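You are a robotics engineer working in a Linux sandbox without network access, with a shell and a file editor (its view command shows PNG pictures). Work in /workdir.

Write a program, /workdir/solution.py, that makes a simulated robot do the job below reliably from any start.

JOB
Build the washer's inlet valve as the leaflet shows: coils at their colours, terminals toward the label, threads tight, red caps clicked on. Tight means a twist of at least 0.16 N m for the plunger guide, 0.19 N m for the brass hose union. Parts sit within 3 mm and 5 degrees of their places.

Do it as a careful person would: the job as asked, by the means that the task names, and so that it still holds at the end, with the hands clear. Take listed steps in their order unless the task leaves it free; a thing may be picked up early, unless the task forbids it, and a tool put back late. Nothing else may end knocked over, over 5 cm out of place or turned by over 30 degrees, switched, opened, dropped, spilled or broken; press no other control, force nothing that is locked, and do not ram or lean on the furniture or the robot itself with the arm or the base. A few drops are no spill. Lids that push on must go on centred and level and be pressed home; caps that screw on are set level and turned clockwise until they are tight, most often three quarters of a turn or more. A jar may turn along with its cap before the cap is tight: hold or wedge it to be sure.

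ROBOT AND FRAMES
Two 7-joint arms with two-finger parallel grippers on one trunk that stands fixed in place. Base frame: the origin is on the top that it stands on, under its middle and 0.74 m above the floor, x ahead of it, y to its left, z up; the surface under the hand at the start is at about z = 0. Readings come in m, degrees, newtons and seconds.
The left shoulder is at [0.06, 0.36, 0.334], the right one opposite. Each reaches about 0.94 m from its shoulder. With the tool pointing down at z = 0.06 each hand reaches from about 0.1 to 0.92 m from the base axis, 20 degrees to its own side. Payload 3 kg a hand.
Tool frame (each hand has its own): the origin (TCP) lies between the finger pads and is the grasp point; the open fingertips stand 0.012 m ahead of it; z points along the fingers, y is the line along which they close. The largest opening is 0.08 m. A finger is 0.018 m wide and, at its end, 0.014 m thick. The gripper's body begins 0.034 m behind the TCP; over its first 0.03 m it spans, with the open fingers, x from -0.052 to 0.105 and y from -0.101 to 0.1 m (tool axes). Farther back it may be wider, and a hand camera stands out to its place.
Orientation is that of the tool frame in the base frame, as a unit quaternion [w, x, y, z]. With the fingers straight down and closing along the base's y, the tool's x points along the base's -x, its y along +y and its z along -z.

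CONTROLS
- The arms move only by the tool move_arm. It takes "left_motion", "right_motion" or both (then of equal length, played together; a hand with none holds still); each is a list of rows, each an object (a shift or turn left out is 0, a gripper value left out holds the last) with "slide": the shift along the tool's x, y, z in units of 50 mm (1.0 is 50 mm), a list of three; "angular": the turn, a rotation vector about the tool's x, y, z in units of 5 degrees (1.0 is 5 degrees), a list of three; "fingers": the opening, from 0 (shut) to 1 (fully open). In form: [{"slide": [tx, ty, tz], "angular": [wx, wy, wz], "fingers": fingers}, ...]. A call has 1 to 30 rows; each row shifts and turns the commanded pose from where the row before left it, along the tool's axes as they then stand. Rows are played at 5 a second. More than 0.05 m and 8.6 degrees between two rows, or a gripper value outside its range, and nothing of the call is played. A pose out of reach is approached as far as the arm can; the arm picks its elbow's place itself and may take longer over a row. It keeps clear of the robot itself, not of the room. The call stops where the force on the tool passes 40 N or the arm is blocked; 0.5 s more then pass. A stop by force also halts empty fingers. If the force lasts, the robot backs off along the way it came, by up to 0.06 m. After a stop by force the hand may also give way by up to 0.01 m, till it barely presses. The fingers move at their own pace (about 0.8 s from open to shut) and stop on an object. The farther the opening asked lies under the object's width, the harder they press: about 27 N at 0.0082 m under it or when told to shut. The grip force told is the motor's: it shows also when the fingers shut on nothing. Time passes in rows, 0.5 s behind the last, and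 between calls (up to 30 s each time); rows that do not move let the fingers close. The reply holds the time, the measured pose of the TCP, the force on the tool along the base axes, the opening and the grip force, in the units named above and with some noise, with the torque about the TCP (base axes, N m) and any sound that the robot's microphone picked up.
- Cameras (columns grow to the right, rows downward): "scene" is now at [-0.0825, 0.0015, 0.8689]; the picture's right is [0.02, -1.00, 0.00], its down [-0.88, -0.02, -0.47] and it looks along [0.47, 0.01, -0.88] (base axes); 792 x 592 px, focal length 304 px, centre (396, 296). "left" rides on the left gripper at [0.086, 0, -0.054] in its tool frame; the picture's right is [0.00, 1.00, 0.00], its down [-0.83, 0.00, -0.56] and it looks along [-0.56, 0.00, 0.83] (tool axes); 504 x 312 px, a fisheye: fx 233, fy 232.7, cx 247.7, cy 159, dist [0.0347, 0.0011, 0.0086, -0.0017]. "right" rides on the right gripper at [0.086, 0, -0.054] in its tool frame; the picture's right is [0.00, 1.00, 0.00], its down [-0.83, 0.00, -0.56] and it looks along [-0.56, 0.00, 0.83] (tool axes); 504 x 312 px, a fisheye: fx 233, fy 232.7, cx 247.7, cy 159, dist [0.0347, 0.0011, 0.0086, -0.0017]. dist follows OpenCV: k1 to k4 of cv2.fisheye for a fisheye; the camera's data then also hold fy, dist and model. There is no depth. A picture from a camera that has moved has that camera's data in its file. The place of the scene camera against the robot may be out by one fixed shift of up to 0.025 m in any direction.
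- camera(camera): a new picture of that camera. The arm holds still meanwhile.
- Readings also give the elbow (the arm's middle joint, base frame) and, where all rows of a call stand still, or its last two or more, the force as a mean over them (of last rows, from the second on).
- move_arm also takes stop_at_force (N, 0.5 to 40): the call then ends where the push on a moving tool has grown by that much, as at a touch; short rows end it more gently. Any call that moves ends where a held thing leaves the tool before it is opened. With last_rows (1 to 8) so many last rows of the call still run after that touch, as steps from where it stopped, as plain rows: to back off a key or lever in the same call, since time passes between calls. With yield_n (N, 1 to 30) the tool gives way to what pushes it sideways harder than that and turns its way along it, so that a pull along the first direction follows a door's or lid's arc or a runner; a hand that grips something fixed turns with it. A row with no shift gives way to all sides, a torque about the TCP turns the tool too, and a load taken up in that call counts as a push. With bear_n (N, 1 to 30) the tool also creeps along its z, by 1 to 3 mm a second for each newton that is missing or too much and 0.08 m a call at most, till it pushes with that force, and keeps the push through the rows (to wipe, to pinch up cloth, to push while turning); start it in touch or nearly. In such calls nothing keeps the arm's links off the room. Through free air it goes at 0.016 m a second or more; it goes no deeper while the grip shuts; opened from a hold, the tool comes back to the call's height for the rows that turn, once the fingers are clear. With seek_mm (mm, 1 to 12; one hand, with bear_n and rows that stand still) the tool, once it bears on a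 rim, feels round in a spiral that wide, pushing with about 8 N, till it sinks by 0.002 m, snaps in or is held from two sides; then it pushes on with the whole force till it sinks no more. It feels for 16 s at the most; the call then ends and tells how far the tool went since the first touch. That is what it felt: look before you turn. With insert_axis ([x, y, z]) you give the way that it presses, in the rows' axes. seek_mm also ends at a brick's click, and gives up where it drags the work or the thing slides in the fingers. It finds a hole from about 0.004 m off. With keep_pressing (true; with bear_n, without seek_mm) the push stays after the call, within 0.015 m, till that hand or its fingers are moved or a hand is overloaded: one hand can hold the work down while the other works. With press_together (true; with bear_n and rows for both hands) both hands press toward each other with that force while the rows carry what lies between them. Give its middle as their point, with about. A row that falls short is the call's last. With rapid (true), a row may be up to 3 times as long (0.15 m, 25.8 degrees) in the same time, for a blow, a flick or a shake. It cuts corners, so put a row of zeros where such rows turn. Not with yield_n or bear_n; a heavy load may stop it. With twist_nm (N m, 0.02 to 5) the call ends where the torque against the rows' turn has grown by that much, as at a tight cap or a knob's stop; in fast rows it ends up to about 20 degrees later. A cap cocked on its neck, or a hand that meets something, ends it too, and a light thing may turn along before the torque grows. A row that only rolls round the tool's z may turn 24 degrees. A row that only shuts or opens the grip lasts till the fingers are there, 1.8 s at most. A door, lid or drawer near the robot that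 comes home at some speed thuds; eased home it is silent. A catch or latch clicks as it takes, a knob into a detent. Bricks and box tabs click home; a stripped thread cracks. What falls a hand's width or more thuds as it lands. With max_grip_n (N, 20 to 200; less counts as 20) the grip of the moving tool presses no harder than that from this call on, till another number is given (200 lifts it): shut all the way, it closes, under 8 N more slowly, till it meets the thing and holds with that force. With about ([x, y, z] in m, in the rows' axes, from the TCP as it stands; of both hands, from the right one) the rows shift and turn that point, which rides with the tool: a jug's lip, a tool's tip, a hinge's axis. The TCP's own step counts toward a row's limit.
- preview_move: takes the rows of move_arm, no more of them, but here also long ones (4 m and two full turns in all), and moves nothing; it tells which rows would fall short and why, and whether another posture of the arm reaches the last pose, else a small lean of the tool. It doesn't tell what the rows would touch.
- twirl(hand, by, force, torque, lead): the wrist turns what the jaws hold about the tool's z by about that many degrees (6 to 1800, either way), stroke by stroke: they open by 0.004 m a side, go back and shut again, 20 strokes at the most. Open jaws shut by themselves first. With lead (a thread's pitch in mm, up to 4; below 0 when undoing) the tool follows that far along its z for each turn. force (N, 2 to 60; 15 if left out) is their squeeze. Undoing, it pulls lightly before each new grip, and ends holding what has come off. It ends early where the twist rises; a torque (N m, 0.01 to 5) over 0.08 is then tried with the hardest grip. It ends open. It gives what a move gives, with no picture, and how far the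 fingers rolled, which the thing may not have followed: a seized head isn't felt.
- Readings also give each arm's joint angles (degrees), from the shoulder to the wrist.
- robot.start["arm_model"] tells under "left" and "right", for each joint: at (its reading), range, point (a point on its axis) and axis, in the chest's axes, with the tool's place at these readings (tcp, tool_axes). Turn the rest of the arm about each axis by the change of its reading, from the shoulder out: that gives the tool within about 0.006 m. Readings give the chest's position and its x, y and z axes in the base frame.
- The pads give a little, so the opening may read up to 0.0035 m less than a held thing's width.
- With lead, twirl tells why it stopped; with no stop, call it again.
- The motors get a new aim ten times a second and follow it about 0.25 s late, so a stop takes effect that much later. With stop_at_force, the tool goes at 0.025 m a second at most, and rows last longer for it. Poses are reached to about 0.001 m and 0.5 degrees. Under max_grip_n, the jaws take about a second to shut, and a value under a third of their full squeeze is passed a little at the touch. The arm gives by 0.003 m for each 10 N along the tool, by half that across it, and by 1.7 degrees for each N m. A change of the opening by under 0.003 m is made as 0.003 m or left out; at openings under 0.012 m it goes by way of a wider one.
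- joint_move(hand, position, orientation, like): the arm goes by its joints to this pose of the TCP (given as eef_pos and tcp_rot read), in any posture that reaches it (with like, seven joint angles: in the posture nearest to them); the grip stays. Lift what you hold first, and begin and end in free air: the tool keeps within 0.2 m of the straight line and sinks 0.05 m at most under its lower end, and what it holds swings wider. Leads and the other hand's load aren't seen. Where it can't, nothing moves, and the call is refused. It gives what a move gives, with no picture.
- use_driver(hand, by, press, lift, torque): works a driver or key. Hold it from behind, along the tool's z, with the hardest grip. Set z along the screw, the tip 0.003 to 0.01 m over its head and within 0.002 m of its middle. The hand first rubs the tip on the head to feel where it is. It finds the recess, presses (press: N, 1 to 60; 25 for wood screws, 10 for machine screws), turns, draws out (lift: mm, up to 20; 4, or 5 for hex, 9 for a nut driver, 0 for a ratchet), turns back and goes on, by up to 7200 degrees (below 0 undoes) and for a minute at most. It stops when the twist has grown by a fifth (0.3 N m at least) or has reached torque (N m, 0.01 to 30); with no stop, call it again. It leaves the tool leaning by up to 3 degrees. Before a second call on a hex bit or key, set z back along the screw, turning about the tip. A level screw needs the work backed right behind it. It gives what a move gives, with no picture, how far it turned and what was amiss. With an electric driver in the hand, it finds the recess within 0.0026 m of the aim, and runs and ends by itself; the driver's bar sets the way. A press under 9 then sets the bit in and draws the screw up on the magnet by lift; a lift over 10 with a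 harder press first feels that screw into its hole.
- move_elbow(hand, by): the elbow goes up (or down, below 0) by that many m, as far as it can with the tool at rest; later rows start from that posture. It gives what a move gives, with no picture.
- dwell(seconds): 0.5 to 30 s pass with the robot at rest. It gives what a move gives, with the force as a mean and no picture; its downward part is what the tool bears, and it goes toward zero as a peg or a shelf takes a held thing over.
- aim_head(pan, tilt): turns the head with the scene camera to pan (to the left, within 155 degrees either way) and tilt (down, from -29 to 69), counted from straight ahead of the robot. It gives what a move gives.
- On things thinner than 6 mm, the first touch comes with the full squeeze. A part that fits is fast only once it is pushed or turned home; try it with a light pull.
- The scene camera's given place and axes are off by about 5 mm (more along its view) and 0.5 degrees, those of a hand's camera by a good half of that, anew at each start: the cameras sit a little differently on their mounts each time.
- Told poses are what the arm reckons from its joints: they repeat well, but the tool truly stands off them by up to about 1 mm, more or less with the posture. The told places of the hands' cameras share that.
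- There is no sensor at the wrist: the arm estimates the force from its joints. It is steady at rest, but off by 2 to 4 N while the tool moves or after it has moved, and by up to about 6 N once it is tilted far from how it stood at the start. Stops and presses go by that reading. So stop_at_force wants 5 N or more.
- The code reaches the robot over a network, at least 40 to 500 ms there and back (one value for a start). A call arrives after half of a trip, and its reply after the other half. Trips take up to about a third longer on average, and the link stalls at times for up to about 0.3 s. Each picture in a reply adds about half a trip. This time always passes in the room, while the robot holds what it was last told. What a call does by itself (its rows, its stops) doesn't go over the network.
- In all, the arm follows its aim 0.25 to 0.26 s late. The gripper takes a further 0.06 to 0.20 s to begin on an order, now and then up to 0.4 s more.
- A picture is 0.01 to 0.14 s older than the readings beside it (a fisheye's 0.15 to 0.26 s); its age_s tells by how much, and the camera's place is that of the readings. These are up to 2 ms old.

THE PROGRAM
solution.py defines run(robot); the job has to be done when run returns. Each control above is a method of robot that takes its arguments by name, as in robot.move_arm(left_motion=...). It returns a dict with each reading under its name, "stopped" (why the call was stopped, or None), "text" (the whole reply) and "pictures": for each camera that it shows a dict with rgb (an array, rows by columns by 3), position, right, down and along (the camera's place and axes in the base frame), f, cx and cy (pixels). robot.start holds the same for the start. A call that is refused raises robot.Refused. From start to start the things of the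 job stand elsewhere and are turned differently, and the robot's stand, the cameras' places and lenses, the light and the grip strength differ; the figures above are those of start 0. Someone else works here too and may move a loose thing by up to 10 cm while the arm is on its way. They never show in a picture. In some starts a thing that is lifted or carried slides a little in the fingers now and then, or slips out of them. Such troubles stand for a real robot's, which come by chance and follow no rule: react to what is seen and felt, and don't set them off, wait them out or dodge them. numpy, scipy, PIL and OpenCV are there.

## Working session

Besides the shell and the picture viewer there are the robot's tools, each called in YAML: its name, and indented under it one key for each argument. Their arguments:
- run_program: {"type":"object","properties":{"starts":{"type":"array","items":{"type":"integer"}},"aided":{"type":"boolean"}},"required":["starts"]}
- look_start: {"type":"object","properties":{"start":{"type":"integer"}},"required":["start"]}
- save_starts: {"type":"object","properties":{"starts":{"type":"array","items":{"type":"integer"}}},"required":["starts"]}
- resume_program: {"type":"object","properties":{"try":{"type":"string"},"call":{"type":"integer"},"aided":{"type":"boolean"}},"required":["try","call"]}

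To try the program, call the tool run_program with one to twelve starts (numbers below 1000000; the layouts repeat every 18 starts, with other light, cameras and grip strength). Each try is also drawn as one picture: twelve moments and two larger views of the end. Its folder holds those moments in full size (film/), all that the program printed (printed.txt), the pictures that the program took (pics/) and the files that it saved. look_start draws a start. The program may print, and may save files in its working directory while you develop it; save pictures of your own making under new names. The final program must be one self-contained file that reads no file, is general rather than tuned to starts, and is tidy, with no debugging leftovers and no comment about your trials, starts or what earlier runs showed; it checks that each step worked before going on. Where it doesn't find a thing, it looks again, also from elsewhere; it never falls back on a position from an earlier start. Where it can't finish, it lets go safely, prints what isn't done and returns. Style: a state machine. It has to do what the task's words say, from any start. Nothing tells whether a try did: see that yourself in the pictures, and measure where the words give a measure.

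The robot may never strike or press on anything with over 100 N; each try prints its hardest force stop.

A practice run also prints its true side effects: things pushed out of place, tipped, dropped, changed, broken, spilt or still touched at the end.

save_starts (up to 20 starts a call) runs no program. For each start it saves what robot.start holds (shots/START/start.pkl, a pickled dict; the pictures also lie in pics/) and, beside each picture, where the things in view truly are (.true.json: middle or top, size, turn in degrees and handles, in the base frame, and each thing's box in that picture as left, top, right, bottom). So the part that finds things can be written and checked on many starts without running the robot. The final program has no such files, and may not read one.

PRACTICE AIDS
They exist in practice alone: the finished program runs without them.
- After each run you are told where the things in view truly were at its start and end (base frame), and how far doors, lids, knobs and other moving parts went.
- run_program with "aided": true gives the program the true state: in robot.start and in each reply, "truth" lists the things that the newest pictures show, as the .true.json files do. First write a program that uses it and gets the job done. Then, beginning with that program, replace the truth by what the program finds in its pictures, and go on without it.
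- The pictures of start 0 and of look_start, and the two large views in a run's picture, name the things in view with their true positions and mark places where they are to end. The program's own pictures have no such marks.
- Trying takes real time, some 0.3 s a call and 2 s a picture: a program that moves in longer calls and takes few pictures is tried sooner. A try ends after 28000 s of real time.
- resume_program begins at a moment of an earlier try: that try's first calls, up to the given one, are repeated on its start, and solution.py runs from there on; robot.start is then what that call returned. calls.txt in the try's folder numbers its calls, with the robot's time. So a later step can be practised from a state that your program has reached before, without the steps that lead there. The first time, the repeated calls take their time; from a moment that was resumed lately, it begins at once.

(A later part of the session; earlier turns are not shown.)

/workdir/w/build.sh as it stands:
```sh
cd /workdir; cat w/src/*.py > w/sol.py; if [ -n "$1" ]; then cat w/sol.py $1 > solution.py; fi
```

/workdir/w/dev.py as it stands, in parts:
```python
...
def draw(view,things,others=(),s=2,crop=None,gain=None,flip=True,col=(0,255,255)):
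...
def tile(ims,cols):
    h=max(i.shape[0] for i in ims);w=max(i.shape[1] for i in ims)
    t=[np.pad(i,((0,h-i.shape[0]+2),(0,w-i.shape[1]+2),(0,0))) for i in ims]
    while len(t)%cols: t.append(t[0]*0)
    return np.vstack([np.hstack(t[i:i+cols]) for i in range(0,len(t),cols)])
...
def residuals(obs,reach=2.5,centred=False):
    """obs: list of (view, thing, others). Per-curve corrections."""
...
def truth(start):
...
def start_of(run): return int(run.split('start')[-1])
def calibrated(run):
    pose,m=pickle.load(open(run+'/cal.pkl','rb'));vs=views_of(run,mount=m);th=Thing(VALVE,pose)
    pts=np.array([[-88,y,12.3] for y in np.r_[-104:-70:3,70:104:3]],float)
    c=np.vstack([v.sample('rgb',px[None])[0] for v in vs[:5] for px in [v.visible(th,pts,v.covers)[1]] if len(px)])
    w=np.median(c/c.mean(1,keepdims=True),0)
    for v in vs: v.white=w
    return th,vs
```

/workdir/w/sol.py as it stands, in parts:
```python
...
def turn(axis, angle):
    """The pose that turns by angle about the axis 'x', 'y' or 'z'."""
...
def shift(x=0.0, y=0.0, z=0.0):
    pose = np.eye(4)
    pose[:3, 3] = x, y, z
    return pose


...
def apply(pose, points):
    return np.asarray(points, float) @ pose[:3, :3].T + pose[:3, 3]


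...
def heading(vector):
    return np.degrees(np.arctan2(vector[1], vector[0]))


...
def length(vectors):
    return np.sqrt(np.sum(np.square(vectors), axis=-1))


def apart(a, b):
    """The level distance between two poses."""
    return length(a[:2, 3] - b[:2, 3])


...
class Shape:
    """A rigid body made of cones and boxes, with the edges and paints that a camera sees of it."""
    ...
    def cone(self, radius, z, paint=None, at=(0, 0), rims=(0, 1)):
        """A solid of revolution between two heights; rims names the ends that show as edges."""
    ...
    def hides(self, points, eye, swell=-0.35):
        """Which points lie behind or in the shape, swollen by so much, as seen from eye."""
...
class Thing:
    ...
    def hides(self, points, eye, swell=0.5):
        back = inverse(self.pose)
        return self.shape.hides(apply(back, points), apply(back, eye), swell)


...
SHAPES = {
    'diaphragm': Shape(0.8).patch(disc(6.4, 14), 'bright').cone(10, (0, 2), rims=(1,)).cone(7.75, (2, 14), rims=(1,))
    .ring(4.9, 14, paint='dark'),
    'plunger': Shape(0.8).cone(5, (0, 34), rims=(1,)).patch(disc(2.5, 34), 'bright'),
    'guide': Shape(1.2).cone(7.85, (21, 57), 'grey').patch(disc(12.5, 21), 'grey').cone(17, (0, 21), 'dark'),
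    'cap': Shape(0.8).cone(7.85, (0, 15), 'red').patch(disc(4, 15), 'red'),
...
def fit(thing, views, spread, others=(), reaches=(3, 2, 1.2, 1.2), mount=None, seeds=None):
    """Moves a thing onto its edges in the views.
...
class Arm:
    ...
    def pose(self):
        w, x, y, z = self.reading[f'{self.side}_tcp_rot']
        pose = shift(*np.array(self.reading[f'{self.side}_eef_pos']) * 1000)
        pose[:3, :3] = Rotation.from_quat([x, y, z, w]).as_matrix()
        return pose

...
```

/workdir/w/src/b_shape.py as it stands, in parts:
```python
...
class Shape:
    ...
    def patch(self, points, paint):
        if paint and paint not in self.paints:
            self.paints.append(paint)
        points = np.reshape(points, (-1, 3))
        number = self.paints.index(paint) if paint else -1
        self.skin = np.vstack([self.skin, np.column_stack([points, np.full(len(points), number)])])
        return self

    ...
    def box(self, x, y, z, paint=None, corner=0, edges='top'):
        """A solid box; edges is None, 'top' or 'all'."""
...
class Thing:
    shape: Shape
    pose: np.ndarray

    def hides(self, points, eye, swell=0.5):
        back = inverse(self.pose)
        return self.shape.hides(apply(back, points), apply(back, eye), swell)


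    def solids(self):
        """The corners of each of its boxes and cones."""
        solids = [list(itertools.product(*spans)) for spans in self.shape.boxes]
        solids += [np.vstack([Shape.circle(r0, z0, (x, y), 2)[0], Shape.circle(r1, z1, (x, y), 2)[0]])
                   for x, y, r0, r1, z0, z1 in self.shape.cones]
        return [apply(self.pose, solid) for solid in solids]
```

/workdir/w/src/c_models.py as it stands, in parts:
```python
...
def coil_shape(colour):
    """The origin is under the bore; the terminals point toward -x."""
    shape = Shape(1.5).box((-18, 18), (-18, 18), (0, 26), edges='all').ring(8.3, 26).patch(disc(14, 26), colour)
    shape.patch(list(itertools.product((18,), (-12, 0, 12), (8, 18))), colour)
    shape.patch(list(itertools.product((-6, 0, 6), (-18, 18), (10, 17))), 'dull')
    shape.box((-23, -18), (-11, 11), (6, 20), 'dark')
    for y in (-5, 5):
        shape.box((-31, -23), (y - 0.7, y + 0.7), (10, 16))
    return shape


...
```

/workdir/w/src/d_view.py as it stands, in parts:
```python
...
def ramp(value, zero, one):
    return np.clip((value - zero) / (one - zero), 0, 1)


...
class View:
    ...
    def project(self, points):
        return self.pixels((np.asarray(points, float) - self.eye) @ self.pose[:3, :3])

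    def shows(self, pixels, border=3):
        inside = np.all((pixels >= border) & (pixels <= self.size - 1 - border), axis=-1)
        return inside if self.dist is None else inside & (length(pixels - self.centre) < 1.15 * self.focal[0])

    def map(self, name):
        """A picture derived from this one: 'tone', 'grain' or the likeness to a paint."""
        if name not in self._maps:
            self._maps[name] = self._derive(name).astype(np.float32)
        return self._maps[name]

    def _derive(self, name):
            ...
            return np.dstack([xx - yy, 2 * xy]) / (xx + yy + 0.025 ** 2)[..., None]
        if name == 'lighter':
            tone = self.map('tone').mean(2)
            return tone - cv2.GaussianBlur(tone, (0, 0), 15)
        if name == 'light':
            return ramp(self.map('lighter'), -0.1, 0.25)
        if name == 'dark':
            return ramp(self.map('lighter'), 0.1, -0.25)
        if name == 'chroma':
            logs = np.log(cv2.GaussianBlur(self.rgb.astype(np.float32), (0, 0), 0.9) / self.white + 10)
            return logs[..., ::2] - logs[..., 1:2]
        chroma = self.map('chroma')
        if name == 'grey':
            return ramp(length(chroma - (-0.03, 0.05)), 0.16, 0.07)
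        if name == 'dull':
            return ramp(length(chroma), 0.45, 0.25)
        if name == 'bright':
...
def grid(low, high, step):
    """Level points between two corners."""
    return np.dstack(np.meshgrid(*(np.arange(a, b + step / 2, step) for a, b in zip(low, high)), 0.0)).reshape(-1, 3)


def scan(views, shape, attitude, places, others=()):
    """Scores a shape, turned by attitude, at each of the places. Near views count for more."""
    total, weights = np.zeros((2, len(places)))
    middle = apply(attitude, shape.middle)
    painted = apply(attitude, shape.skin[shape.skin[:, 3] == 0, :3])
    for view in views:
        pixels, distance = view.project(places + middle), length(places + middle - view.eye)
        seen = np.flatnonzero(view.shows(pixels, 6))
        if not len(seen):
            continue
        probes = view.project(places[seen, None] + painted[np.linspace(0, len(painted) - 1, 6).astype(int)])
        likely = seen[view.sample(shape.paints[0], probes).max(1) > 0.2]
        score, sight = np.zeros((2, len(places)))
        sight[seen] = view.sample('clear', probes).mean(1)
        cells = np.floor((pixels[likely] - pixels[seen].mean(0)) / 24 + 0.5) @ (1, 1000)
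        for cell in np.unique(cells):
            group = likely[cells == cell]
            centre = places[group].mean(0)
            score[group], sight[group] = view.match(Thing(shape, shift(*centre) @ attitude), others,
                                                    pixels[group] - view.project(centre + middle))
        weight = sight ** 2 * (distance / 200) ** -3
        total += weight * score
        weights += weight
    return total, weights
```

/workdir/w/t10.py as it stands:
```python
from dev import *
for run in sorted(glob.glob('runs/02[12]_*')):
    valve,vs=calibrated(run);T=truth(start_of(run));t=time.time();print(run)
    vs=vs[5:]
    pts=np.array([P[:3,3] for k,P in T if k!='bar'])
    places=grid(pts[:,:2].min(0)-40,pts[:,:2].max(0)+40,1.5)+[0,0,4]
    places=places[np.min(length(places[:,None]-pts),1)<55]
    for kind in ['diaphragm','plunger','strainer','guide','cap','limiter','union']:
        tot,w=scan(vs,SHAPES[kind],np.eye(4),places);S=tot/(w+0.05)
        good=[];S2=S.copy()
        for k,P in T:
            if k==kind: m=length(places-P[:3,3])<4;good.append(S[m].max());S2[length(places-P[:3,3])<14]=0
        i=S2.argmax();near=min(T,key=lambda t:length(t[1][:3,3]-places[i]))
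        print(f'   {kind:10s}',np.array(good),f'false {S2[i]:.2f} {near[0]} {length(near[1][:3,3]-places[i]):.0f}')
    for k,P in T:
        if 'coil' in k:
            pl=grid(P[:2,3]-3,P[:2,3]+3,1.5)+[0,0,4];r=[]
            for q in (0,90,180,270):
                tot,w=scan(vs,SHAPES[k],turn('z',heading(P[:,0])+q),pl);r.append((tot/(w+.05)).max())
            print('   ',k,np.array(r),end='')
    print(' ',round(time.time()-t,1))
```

```bash
cd /workdir; sed -i "s/v.sample('rgb',px\[None\])\[0\] for v in vs\[:5\]/v.sample('rgb',px[v.shows(px)]) for v in vs[:5]/" w/dev.py; python3 w/t10.py
```

```text
runs/021_start1
   diaphragm  [0.81 0.84 0.8 ] false 0.22 plunger 4
   plunger    [0.63 0.66 0.7 ] false 0.42 guide 4
   strainer   [0.52] false 0.55 diaphragm 3
   guide      [0.31 0.42 0.36] false 0.29 diaphragm 4
   cap        [0.68 0.64] false 0.13 cap 14
   limiter    [0.74] false 0.09 cap 7
   union      [0.42] false 0.18 yellow coil 6
    blue coil [0.67 0.4  0.54 0.44]    yellow coil [0.65 0.51 0.56 0.49]    green coil [0.59 0.26 0.53 0.25]  4.6
runs/022_start10
   diaphragm  [0.84 0.77 0.75] false 0.14 plunger 4
   plunger    [0.5  0.55 0.51] false 0.21 strainer 7
   strainer   [0.5] false 0.53 diaphragm 1
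   guide      [0.31 0.3  0.25] false 0.18 diaphragm 3
   cap        [0.58 0.67] false 0.06 limiter 8
   limiter    [0.68] false 0.06 limiter 14
   union      [0.39] false 0.27 yellow coil 5
    blue coil [0.56 0.35 0.42 0.32]    yellow coil [0.56 0.44 0.58 0.41]    green coil [0.57 0.32 0.49 0.25]  4.9
runs/022_start13
   diaphragm  [0.54 0.56 0.72] false 0.14 strainer 5
   plunger    [0.48 0.3  0.33] false 0.29 strainer 9
   strainer   [0.45] false 0.43 diaphragm 2
   guide      [0.21 0.25 0.4 ] false 0.18 union 35
   cap        [0.49 0.47] false 0.07 limiter 1
   limiter    [0.68] false 0.10 limiter 15
   union      [0.37] false 0.17 union 18
    blue coil [0.37 0.35 0.33 0.36]    yellow coil [0.54 0.33 0.47 0.32]    green coil [0.52 0.36 0.45 0.33]  4.7
runs/022_start15
   diaphragm  [0.72 0.72 0.67] false 0.15 plunger 1
   plunger    [0.54 0.48 0.33] false 0.36 strainer 4
   strainer   [0.47] false 0.45 plunger 4
   guide      [0.37 0.4  0.41] false 0.19 yellow coil 36
   cap        [0.6  0.66] false 0.06 limiter 1
   limiter    [0.62] false 0.10 limiter 15
   union      [0.41] false 0.18 yellow coil 8
    blue coil [0.61 0.43 0.46 0.29]    yellow coil [0.64 0.38 0.56 0.26]    green coil [0.53 0.3  0.51 0.2 ]  3.5
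runs/022_start3
   diaphragm  [0.63 0.71 0.7 ] false 0.13 guide 9
   plunger    [0.42 0.31 0.38] false 0.25 strainer 5
   strainer   [0.54] false 0.41 diaphragm 2
   guide      [0.44 0.37 0.4 ] false 0.16 cap 35
   cap        [0.61 0.58] false 0.07 limiter 6
   limiter    [0.57] false 0.04 limiter 18
   union      [0.48] false 0.20 yellow coil 13
    blue coil [0.51 0.34 0.37 0.34]    yellow coil [0.53 0.35 0.4  0.35]    green coil [0.46 0.31 0.42 0.27]  7.6
runs/022_start5
   diaphragm  [0.78 0.85 0.86] false 0.17 plunger 1
   plunger    [0.54 0.63 0.58] false 0.37 strainer 6
   strainer   [0.63] false 0.63 plunger 4
   guide      [0.21 0.35 0.35] false 0.22 diaphragm 2
   cap        [0.62 0.58] false 0.10 limiter 1
   limiter    [0.76] false 0.19 yellow coil 2
   union      [0.42] false 0.17 yellow coil 5
    blue coil [0.62 0.36 0.44 0.4 ]    yellow coil [0.54 0.52 0.44 0.52]    green coil [0.57 0.41 0.52 0.41]  4.9
runs/022_start7
   diaphragm  [0.8  0.85 0.89] false 0.17 plunger 2
   plunger    [0.54 0.47 0.72] false 0.35 strainer 7
   strainer   [0.58] false 0.59 diaphragm 2
   guide      [0.46 0.38 0.34] false 0.26 diaphragm 2
   cap        [0.65 0.51] false 0.08 cap 15
   limiter    [0.74] false 0.08 cap 9
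   union      [0.47] false 0.16 yellow coil 10
    blue coil [0.55 0.45 0.37 0.44]    yellow coil [0.59 0.42 0.49 0.5 ]    green coil [0.63 0.3  0.53 0.35]  3.7
runs/022_start8
   diaphragm  [0.46 0.57 0.62] false 0.15 plunger 1
   plunger    [0.23 0.34 0.52] false 0.39 strainer 5
   strainer   [0.36] false 0.40 plunger 4
   guide      [0.34 0.23 0.37] false 0.18 green coil 34
   cap        [0.54 0.62] false 0.05 limiter 6
   limiter    [0.57] false 0.12 yellow coil 3
   union      [0.4] false 0.19 yellow coil 12
    blue coil [0.55 0.41 0.48 0.34]    yellow coil [0.42 0.38 0.35 0.36]    green coil [0.51 0.36 0.47 0.31]  4.1
```

```bash
cd /workdir; cat > w/t11.py <<'E'
from dev import *
obs=[];ims=[];hold=[]
H=Shape(0.8).cone(8,(0,10))
for run in sorted(glob.glob('runs/02[12]_*')):
    valve,vs=calibrated(run)
    for k,P in truth(start_of(run)):
        c=apply(P,[0,0,12]);ok=[v for v in vs if v.shows(v.project(c),10) and length(v.eye-c)<290 and not v.covers[0].hides(c[None],v.eye,10)[0]]
        if not ok: continue
        th=Thing(SHAPES[k],P)
        if 'coil' in k:
            fit(th,ok,[1,1,0,0,0,2],reaches=(2,1.5,1.2));obs+=[(v,th,[]) for v in ok]
            ims+=[(length(v.eye-c),draw(v,[th],s=5,crop=(apply(P,[-8,0,12]),32),col=(255,0,255))) for v in ok]
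        if k=='plunger':
            fit(th,ok,[1,1,0,0,0,0],reaches=(2,1.5,1.2));hold+=[(v,Thing(H,th.pose),[th]) for v in ok]
residuals(obs,2.2);residuals(hold,2.2,True)
ims.sort(key=lambda x:x[0]);cv2.imwrite('w/a.png',tile([i[1] for i in ims[:12]],6))
E
python3 w/t11.py | tail -18
```

```text
 10 line [ 18. -18.  13.] dir [0 0 1]                              d [ 0.12 -0.15 -0.   -0.  ]  n   341 w 0.80 in 0.89
 11 line [18. 18. 13.] dir [0 0 1]                                 d [-0.19 -0.14  0.   -0.  ]  n   502 w 0.84 in 0.80
 12 ring [-0. -0. 26.] r 8.30                                      d [0.05 0.1  0.33 0.02]  n  1260 w 0.98 in 0.95
 13 line [-23.  -0.  20.] dir [0 1 0]                              d [-0.27  0.    0.21 -0.  ]  n   458 w 0.74 in 0.60
 14 line [-18.  -0.  20.] dir [0 1 0]                              d [-0.05  0.    3.76 -0.  ]  n   300 w 0.97 in 0.60
 15 line [-20.5 -11.   20. ] dir [1 0 0]                           d [ 0.   -0.12  0.79 -0.  ]  n    81 w 0.78 in 0.71
 16 line [-20.5  11.   20. ] dir [1 0 0]                           d [-0.   -0.04  0.49 -0.  ]  n    78 w 0.68 in 0.56
 17 line [-31.  -5.  16.] dir [0 1 0]                              d [-0.11  0.    0.19 -0.  ]  n    33 w 0.79 in 0.58
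 18 line [-23.  -5.  16.] dir [0 1 0]                              d [-0.12  0.    0.09 -0.  ]  n    19 w 0.74 in 0.66
 19 line [-27.   -5.7  16. ] dir [1 0 0]                           d [-0.   -0.23  0.47 -0.  ]  n   149 w 0.82 in 0.68
 20 line [-27.   -4.3  16. ] dir [1 0 0]                           d [ 0.    0.15  1.64 -0.  ]  n   149 w 0.81 in 0.80
 21 line [-31.   5.  16.] dir [0 1 0]                              d [ 0.22  0.    0.27 -0.  ]  n    33 w 0.78 in 0.43
 22 line [-23.   5.  16.] dir [0 1 0]                              d [-0.22  0.    0.11 -0.  ]  n    19 w 0.81 in 0.61
 23 line [-27.    4.3  16. ] dir [1 0 0]                           d [ 0.  -0.2  0.6 -0. ]  n   146 w 0.81 in 0.71
 24 line [-27.    5.7  16. ] dir [1 0 0]                           d [ 0.    0.21  1.48 -0.  ]  n   146 w 0.79 in 0.73
 -1 side [ 0.  0.  8.  8.  0. 10.]                                 d [-0.   -0.   -0.    0.71]  n  1254 w 0.84 in 0.54
  0 ring [-0.  0.  0.] r 8.00                                      d [-0.   -0.    0.81  0.56]  n  2083 w 0.85 in 0.74
  1 ring [-0.  0. 10.] r 8.00                                      d [-0.   -0.   -1.34 -0.44]  n  2703 w 0.88 in 0.53
```

View /workdir/w/a.png

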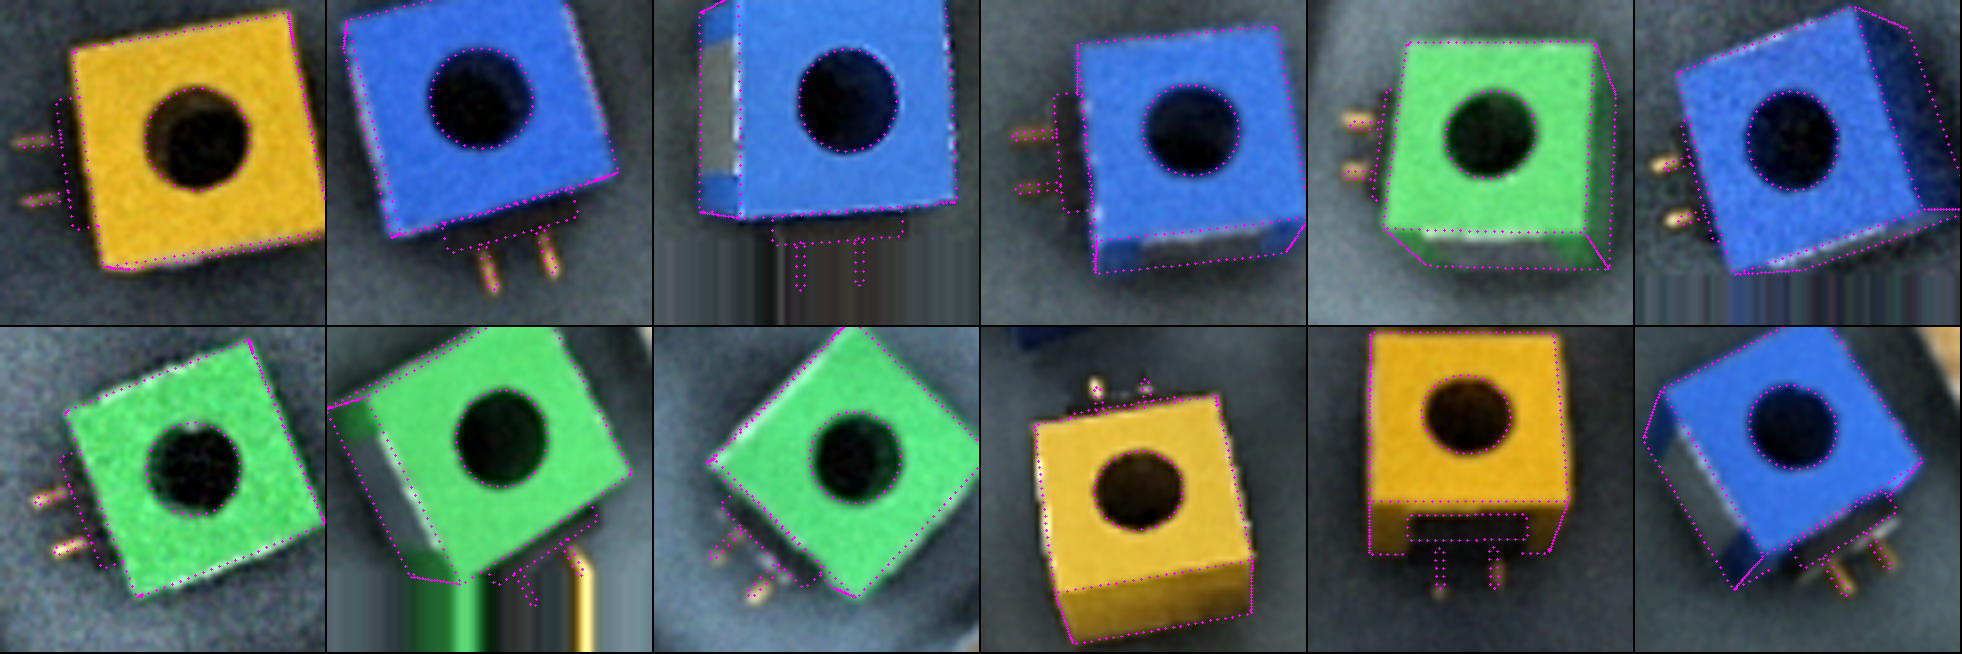

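```bash
cd /workdir; python3 - <<'E'
p='w/src/c_models.py';s=open(p).read()
s=s.replace("shape.box((-23, -18), (-11, 11), (6, 20), 'dark')","shape.box((-23, -18), (-11, 11), (6, 20), 'dark', edges=None)")
s=s.replace("shape.box((-31, -23), (y - 0.7, y + 0.7), (10, 16))","shape.box((-31, -23), (y - 0.5, y + 0.5), (11, 16), edges=None).patch([(x, y, 16) for x in (-26, -28, -30)], 'glint')")
open(p,'w').write(s)
p='w/src/d_view.py';s=open(p).read()
s=s.replace('''        if name == 'chroma':''','''        if name == 'glint':
            red = self.map('tone')[..., 0]
            return ramp(cv2.dilate(red - cv2.medianBlur(red, 5), np.ones((3, 3))), 0.04, 0.15)
        if name == 'chroma':''')
s=s.replace("    return total, weights\n","    return total / (weights + 0.05)\n")
s+='''

def rate(views, thing, others=()):
    """How well the views show a thing where it is."""
    place = thing.pose[:3, 3]
    return scan(views, thing.shape, shift(*-place) @ thing.pose, place[None], others)[0]


def spot(views, shape, attitudes, places, count=1, others=()):
    """The likeliest poses of a shape that stands at one of the places, as pairs of a score and a thing."""
    scores = np.array([scan(views, shape, attitude, places, others) for attitude in attitudes])
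    found = []
    for _ in range(count):
        which, where = np.unravel_index(scores.argmax(), scores.shape)
        if scores[which, where] <= 0:
            break
        thing = Thing(shape, shift(*places[where]) @ attitudes[which])
        near = [view for view in views if view.shows(view.project(thing.middle))]
        fit(thing, near, [1.5, 1.5, 0, 0, 0, 6 * (len(attitudes) > 1)], others, (2.5, 1.5, 1.2))
        found.append((rate(near, thing, others), thing))
        scores[:, length(places - places[where]) < 12] = 0
    return sorted(found, key=lambda pair: -pair[0])
'''
open(p,'w').write(s)
p='w/src/b_shape.py';s=open(p).read()
s=s.replace('''    pose: np.ndarray

''','''    pose: np.ndarray

    @property
    def middle(self):
        return apply(self.pose, self.shape.middle)

''')
open(p,'w').write(s)
E
cat > w/t10.py <<'E'
from dev import *
for run in sorted(glob.glob('runs/02[12]_*')):
    valve,vs=calibrated(run);T=truth(start_of(run));t=time.time();print(run)
    pts=np.array([P[:3,3] for k,P in T if k!='bar'])
    places=grid(pts[:,:2].min(0)-40,pts[:,:2].max(0)+40,1.5)+[0,0,4]
    places=places[np.min(length(places[:,None]-pts),1)<55]
    vs=vs[5:]
    for kind,n in [('diaphragm',3),('plunger',3),('strainer',1),('guide',3),('union',1)]:
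        out=[]
        for sc,th in spot(vs,SHAPES[kind],[np.eye(4)],places,n+3):
            k,P=min(T,key=lambda t:apart(t[1],th.pose));d=apart(P,th.pose)
            out.append(f'{sc:.2f}'+(f'({d:.1f})' if k==kind and d<5 else f'[{k[:4]} {d:.0f}]'))
        print(f'   {kind:10s}',*out)
    for k,P in T:
        if 'coil' in k:
            pl=grid(P[:2,3]-3,P[:2,3]+3,1.5)+[0,0,4]
            print('   ',k,np.array([spot(vs,SHAPES[k],[turn('z',heading(P[:,0])+q)]*2,pl)[0][0] for q in (0,90,180,270)]),end='')
    print(' ',round(time.time()-t,1))
E
python3 w/t10.py
```

```text
runs/021_start1
   diaphragm  0.86(2.4) 0.83(1.8) 0.81(2.0) 0.23[plun 3] 0.19[plun 0] 0.00[cap 4]
   plunger    0.70(1.8) 0.66(1.2) 0.63(1.8) 0.46[guid 3] 0.26[diap 1] 0.00[diap 4]
   strainer   0.53[diap 2] 0.49[diap 2] 0.45[plun 4] 0.40[diap 2]
   guide      0.44(2.0) 0.37(2.1) 0.32(1.9) 0.23[diap 2] 0.16[guid 16] 0.12[diap 1]
   union      0.42(2.0) 0.17[yell 7] 0.16[unio 8] 0.14[yell 15]
    blue coil [0.73 0.2  0.38 0.29]    yellow coil [0.74 0.31 0.34 0.35]    green coil [0.69 0.15 0.35 0.2 ]  6.9
runs/022_start10
   diaphragm  0.83(0.3) 0.80(0.2) 0.75(0.5) 0.15[plun 4] 0.14[stra 6] 0.13[plun 6]
   plunger    0.56(0.5) 0.52(0.7) 0.51(0.5) 0.21[stra 7] 0.13[guid 13] 0.10[diap 0]
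   strainer   0.51[diap 1] 0.51[diap 1] 0.50(0.3) 0.47[diap 2]
   guide      0.33(1.5) 0.30(0.4) 0.26(1.0) 0.15[diap 3] 0.13[cap 11] 0.07[cap 35]
   union      0.37(0.4) 0.27[yell 5] 0.13[yell 10] 0.12[unio 12]
    blue coil [0.64 0.33 0.31 0.25]    yellow coil [0.63 0.3  0.33 0.23]    green coil [0.65 0.29 0.33 0.21]  7.9
runs/022_start13
   diaphragm  0.73(0.2) 0.61(1.0) 0.53(0.8) 0.15[stra 5] 0.12[plun 3] 0.10[plun 1]
   plunger    0.53(0.5) 0.34(1.5) 0.30(1.6) 0.26[stra 10] 0.20[guid 15] 0.14[guid 13]
   strainer   0.44(0.6) 0.42[diap 0] 0.35[diap 3] 0.32[diap 4]
   guide      0.36(1.2) 0.25(0.7) 0.22(1.2) 0.19[unio 35] 0.13[limi 2] 0.12[guid 13]
   union      0.37(1.2) 0.22[unio 9] 0.19[unio 13] 0.14[yell 4]
    blue coil [0.38 0.24 0.25 0.26]    yellow coil [0.44 0.23 0.24 0.25]    green coil [0.58 0.16 0.3  0.19]  4.8
runs/022_start15
   diaphragm  0.75(1.4) 0.74(1.0) 0.70(1.0) 0.12[plun 2] 0.11[stra 6] 0.06[plun 1]
   plunger    0.51(0.8) 0.51(0.8) 0.32[stra 6] 0.31(1.2) 0.23[diap 2] 0.14[diap 2]
   strainer   0.43(2.0) 0.43[diap 3] 0.43[diap 1] 0.39[plun 3]
   guide      0.42(1.3) 0.41(1.1) 0.35(0.8) 0.18[yell 35] 0.17[cap 39] 0.17[diap 4]
   union      0.40(1.4) 0.18[yell 9] 0.15[unio 12] 0.15[yell 7]
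    blue coil [0.64 0.23 0.33 0.14]    yellow coil [0.65 0.28 0.35 0.15]    green coil [0.56 0.2  0.35 0.12]  8.9
runs/022_start3
   diaphragm  0.73(0.5) 0.72(0.6) 0.63(0.7) 0.12[limi 7] 0.12[stra 4] 0.12[guid 9]
   plunger    0.43(0.9) 0.39(0.4) 0.31(0.4) 0.23[stra 5] 0.19[guid 7] 0.17[guid 19]
   strainer   0.56(1.0) 0.35[diap 4] 0.34[guid 7] 0.34[diap 3]
   guide      0.42(1.0) 0.39(0.5) 0.37(1.1) 0.22[guid 11] 0.16[cap 30] 0.15[cap 35]
   union      0.48(0.4) 0.21[yell 14] 0.18[yell 4] 0.13[yell 12]
    blue coil [0.41 0.25 0.27 0.25]    yellow coil [0.57 0.26 0.27 0.27]    green coil [0.51 0.19 0.31 0.19]  6.4
runs/022_start5
   diaphragm  0.88(0.2) 0.85(0.8) 0.82(1.1) 0.17[plun 0] 0.16[plun 1] 0.15[stra 3]
   plunger    0.64(1.0) 0.59(0.3) 0.54(1.5) 0.35[stra 8] 0.21[diap 2] 0.17[diap 5]
   strainer   0.64(1.0) 0.57[diap 1] 0.54[diap 3] 0.53[plun 3]
   guide      0.37(0.7) 0.37(0.7) 0.27[diap 1] 0.22(3.9) 0.20[diap 5] 0.17[diap 4]
   union      0.42(1.5) 0.16[unio 11] 0.15[yell 7] 0.15[yell 6]
    blue coil [0.55 0.23 0.26 0.26]    yellow coil [0.46 0.29 0.17 0.34]    green coil [0.56 0.18 0.29 0.2 ]  4.2
runs/022_start7
   diaphragm  0.90(0.5) 0.85(0.9) 0.80(0.7) 0.17[plun 4] 0.17[plun 4] 0.17[plun 3]
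   plunger    0.72(0.5) 0.52(0.5) 0.50(0.6) 0.32[stra 7] 0.22[diap 3] 0.22[diap 5]
   strainer   0.60(0.2) 0.57[diap 2] 0.54[diap 1] 0.51[diap 2]
   guide      0.45(0.5) 0.39(0.8) 0.34(0.4) 0.20[diap 1] 0.16[diap 3] 0.16[plun 7]
   union      0.44(0.9) 0.15[unio 9] 0.14[yell 11] 0.14[yell 14]
    blue coil [0.58 0.2  0.25 0.26]    yellow coil [0.62 0.21 0.32 0.34]    green coil [0.67 0.15 0.36 0.23]  3.7
runs/022_start8
   diaphragm  0.63(0.7) 0.61(1.0) 0.46(0.5) 0.14[plun 1] 0.13[plun 6] 0.09[stra 4]
   plunger    0.47(0.6) 0.38(0.2) 0.36[stra 7] 0.21(1.1) 0.14[guid 20] 0.10[plun 38]
   strainer   0.35(0.7) 0.35[plun 4] 0.32[plun 6] 0.31[diap 2]
   guide      0.39(0.6) 0.34(0.7) 0.25(0.5) 0.15[cap 31] 0.13[gree 35] 0.12[yell 32]
   union      0.44(1.8) 0.20[yell 4] 0.18[yell 12] 0.16[yell 14]
    blue coil [0.46 0.23 0.26 0.19]    yellow coil [0.37 0.27 0.19 0.22]    green coil [0.47 0.2  0.31 0.17]  5.2
```

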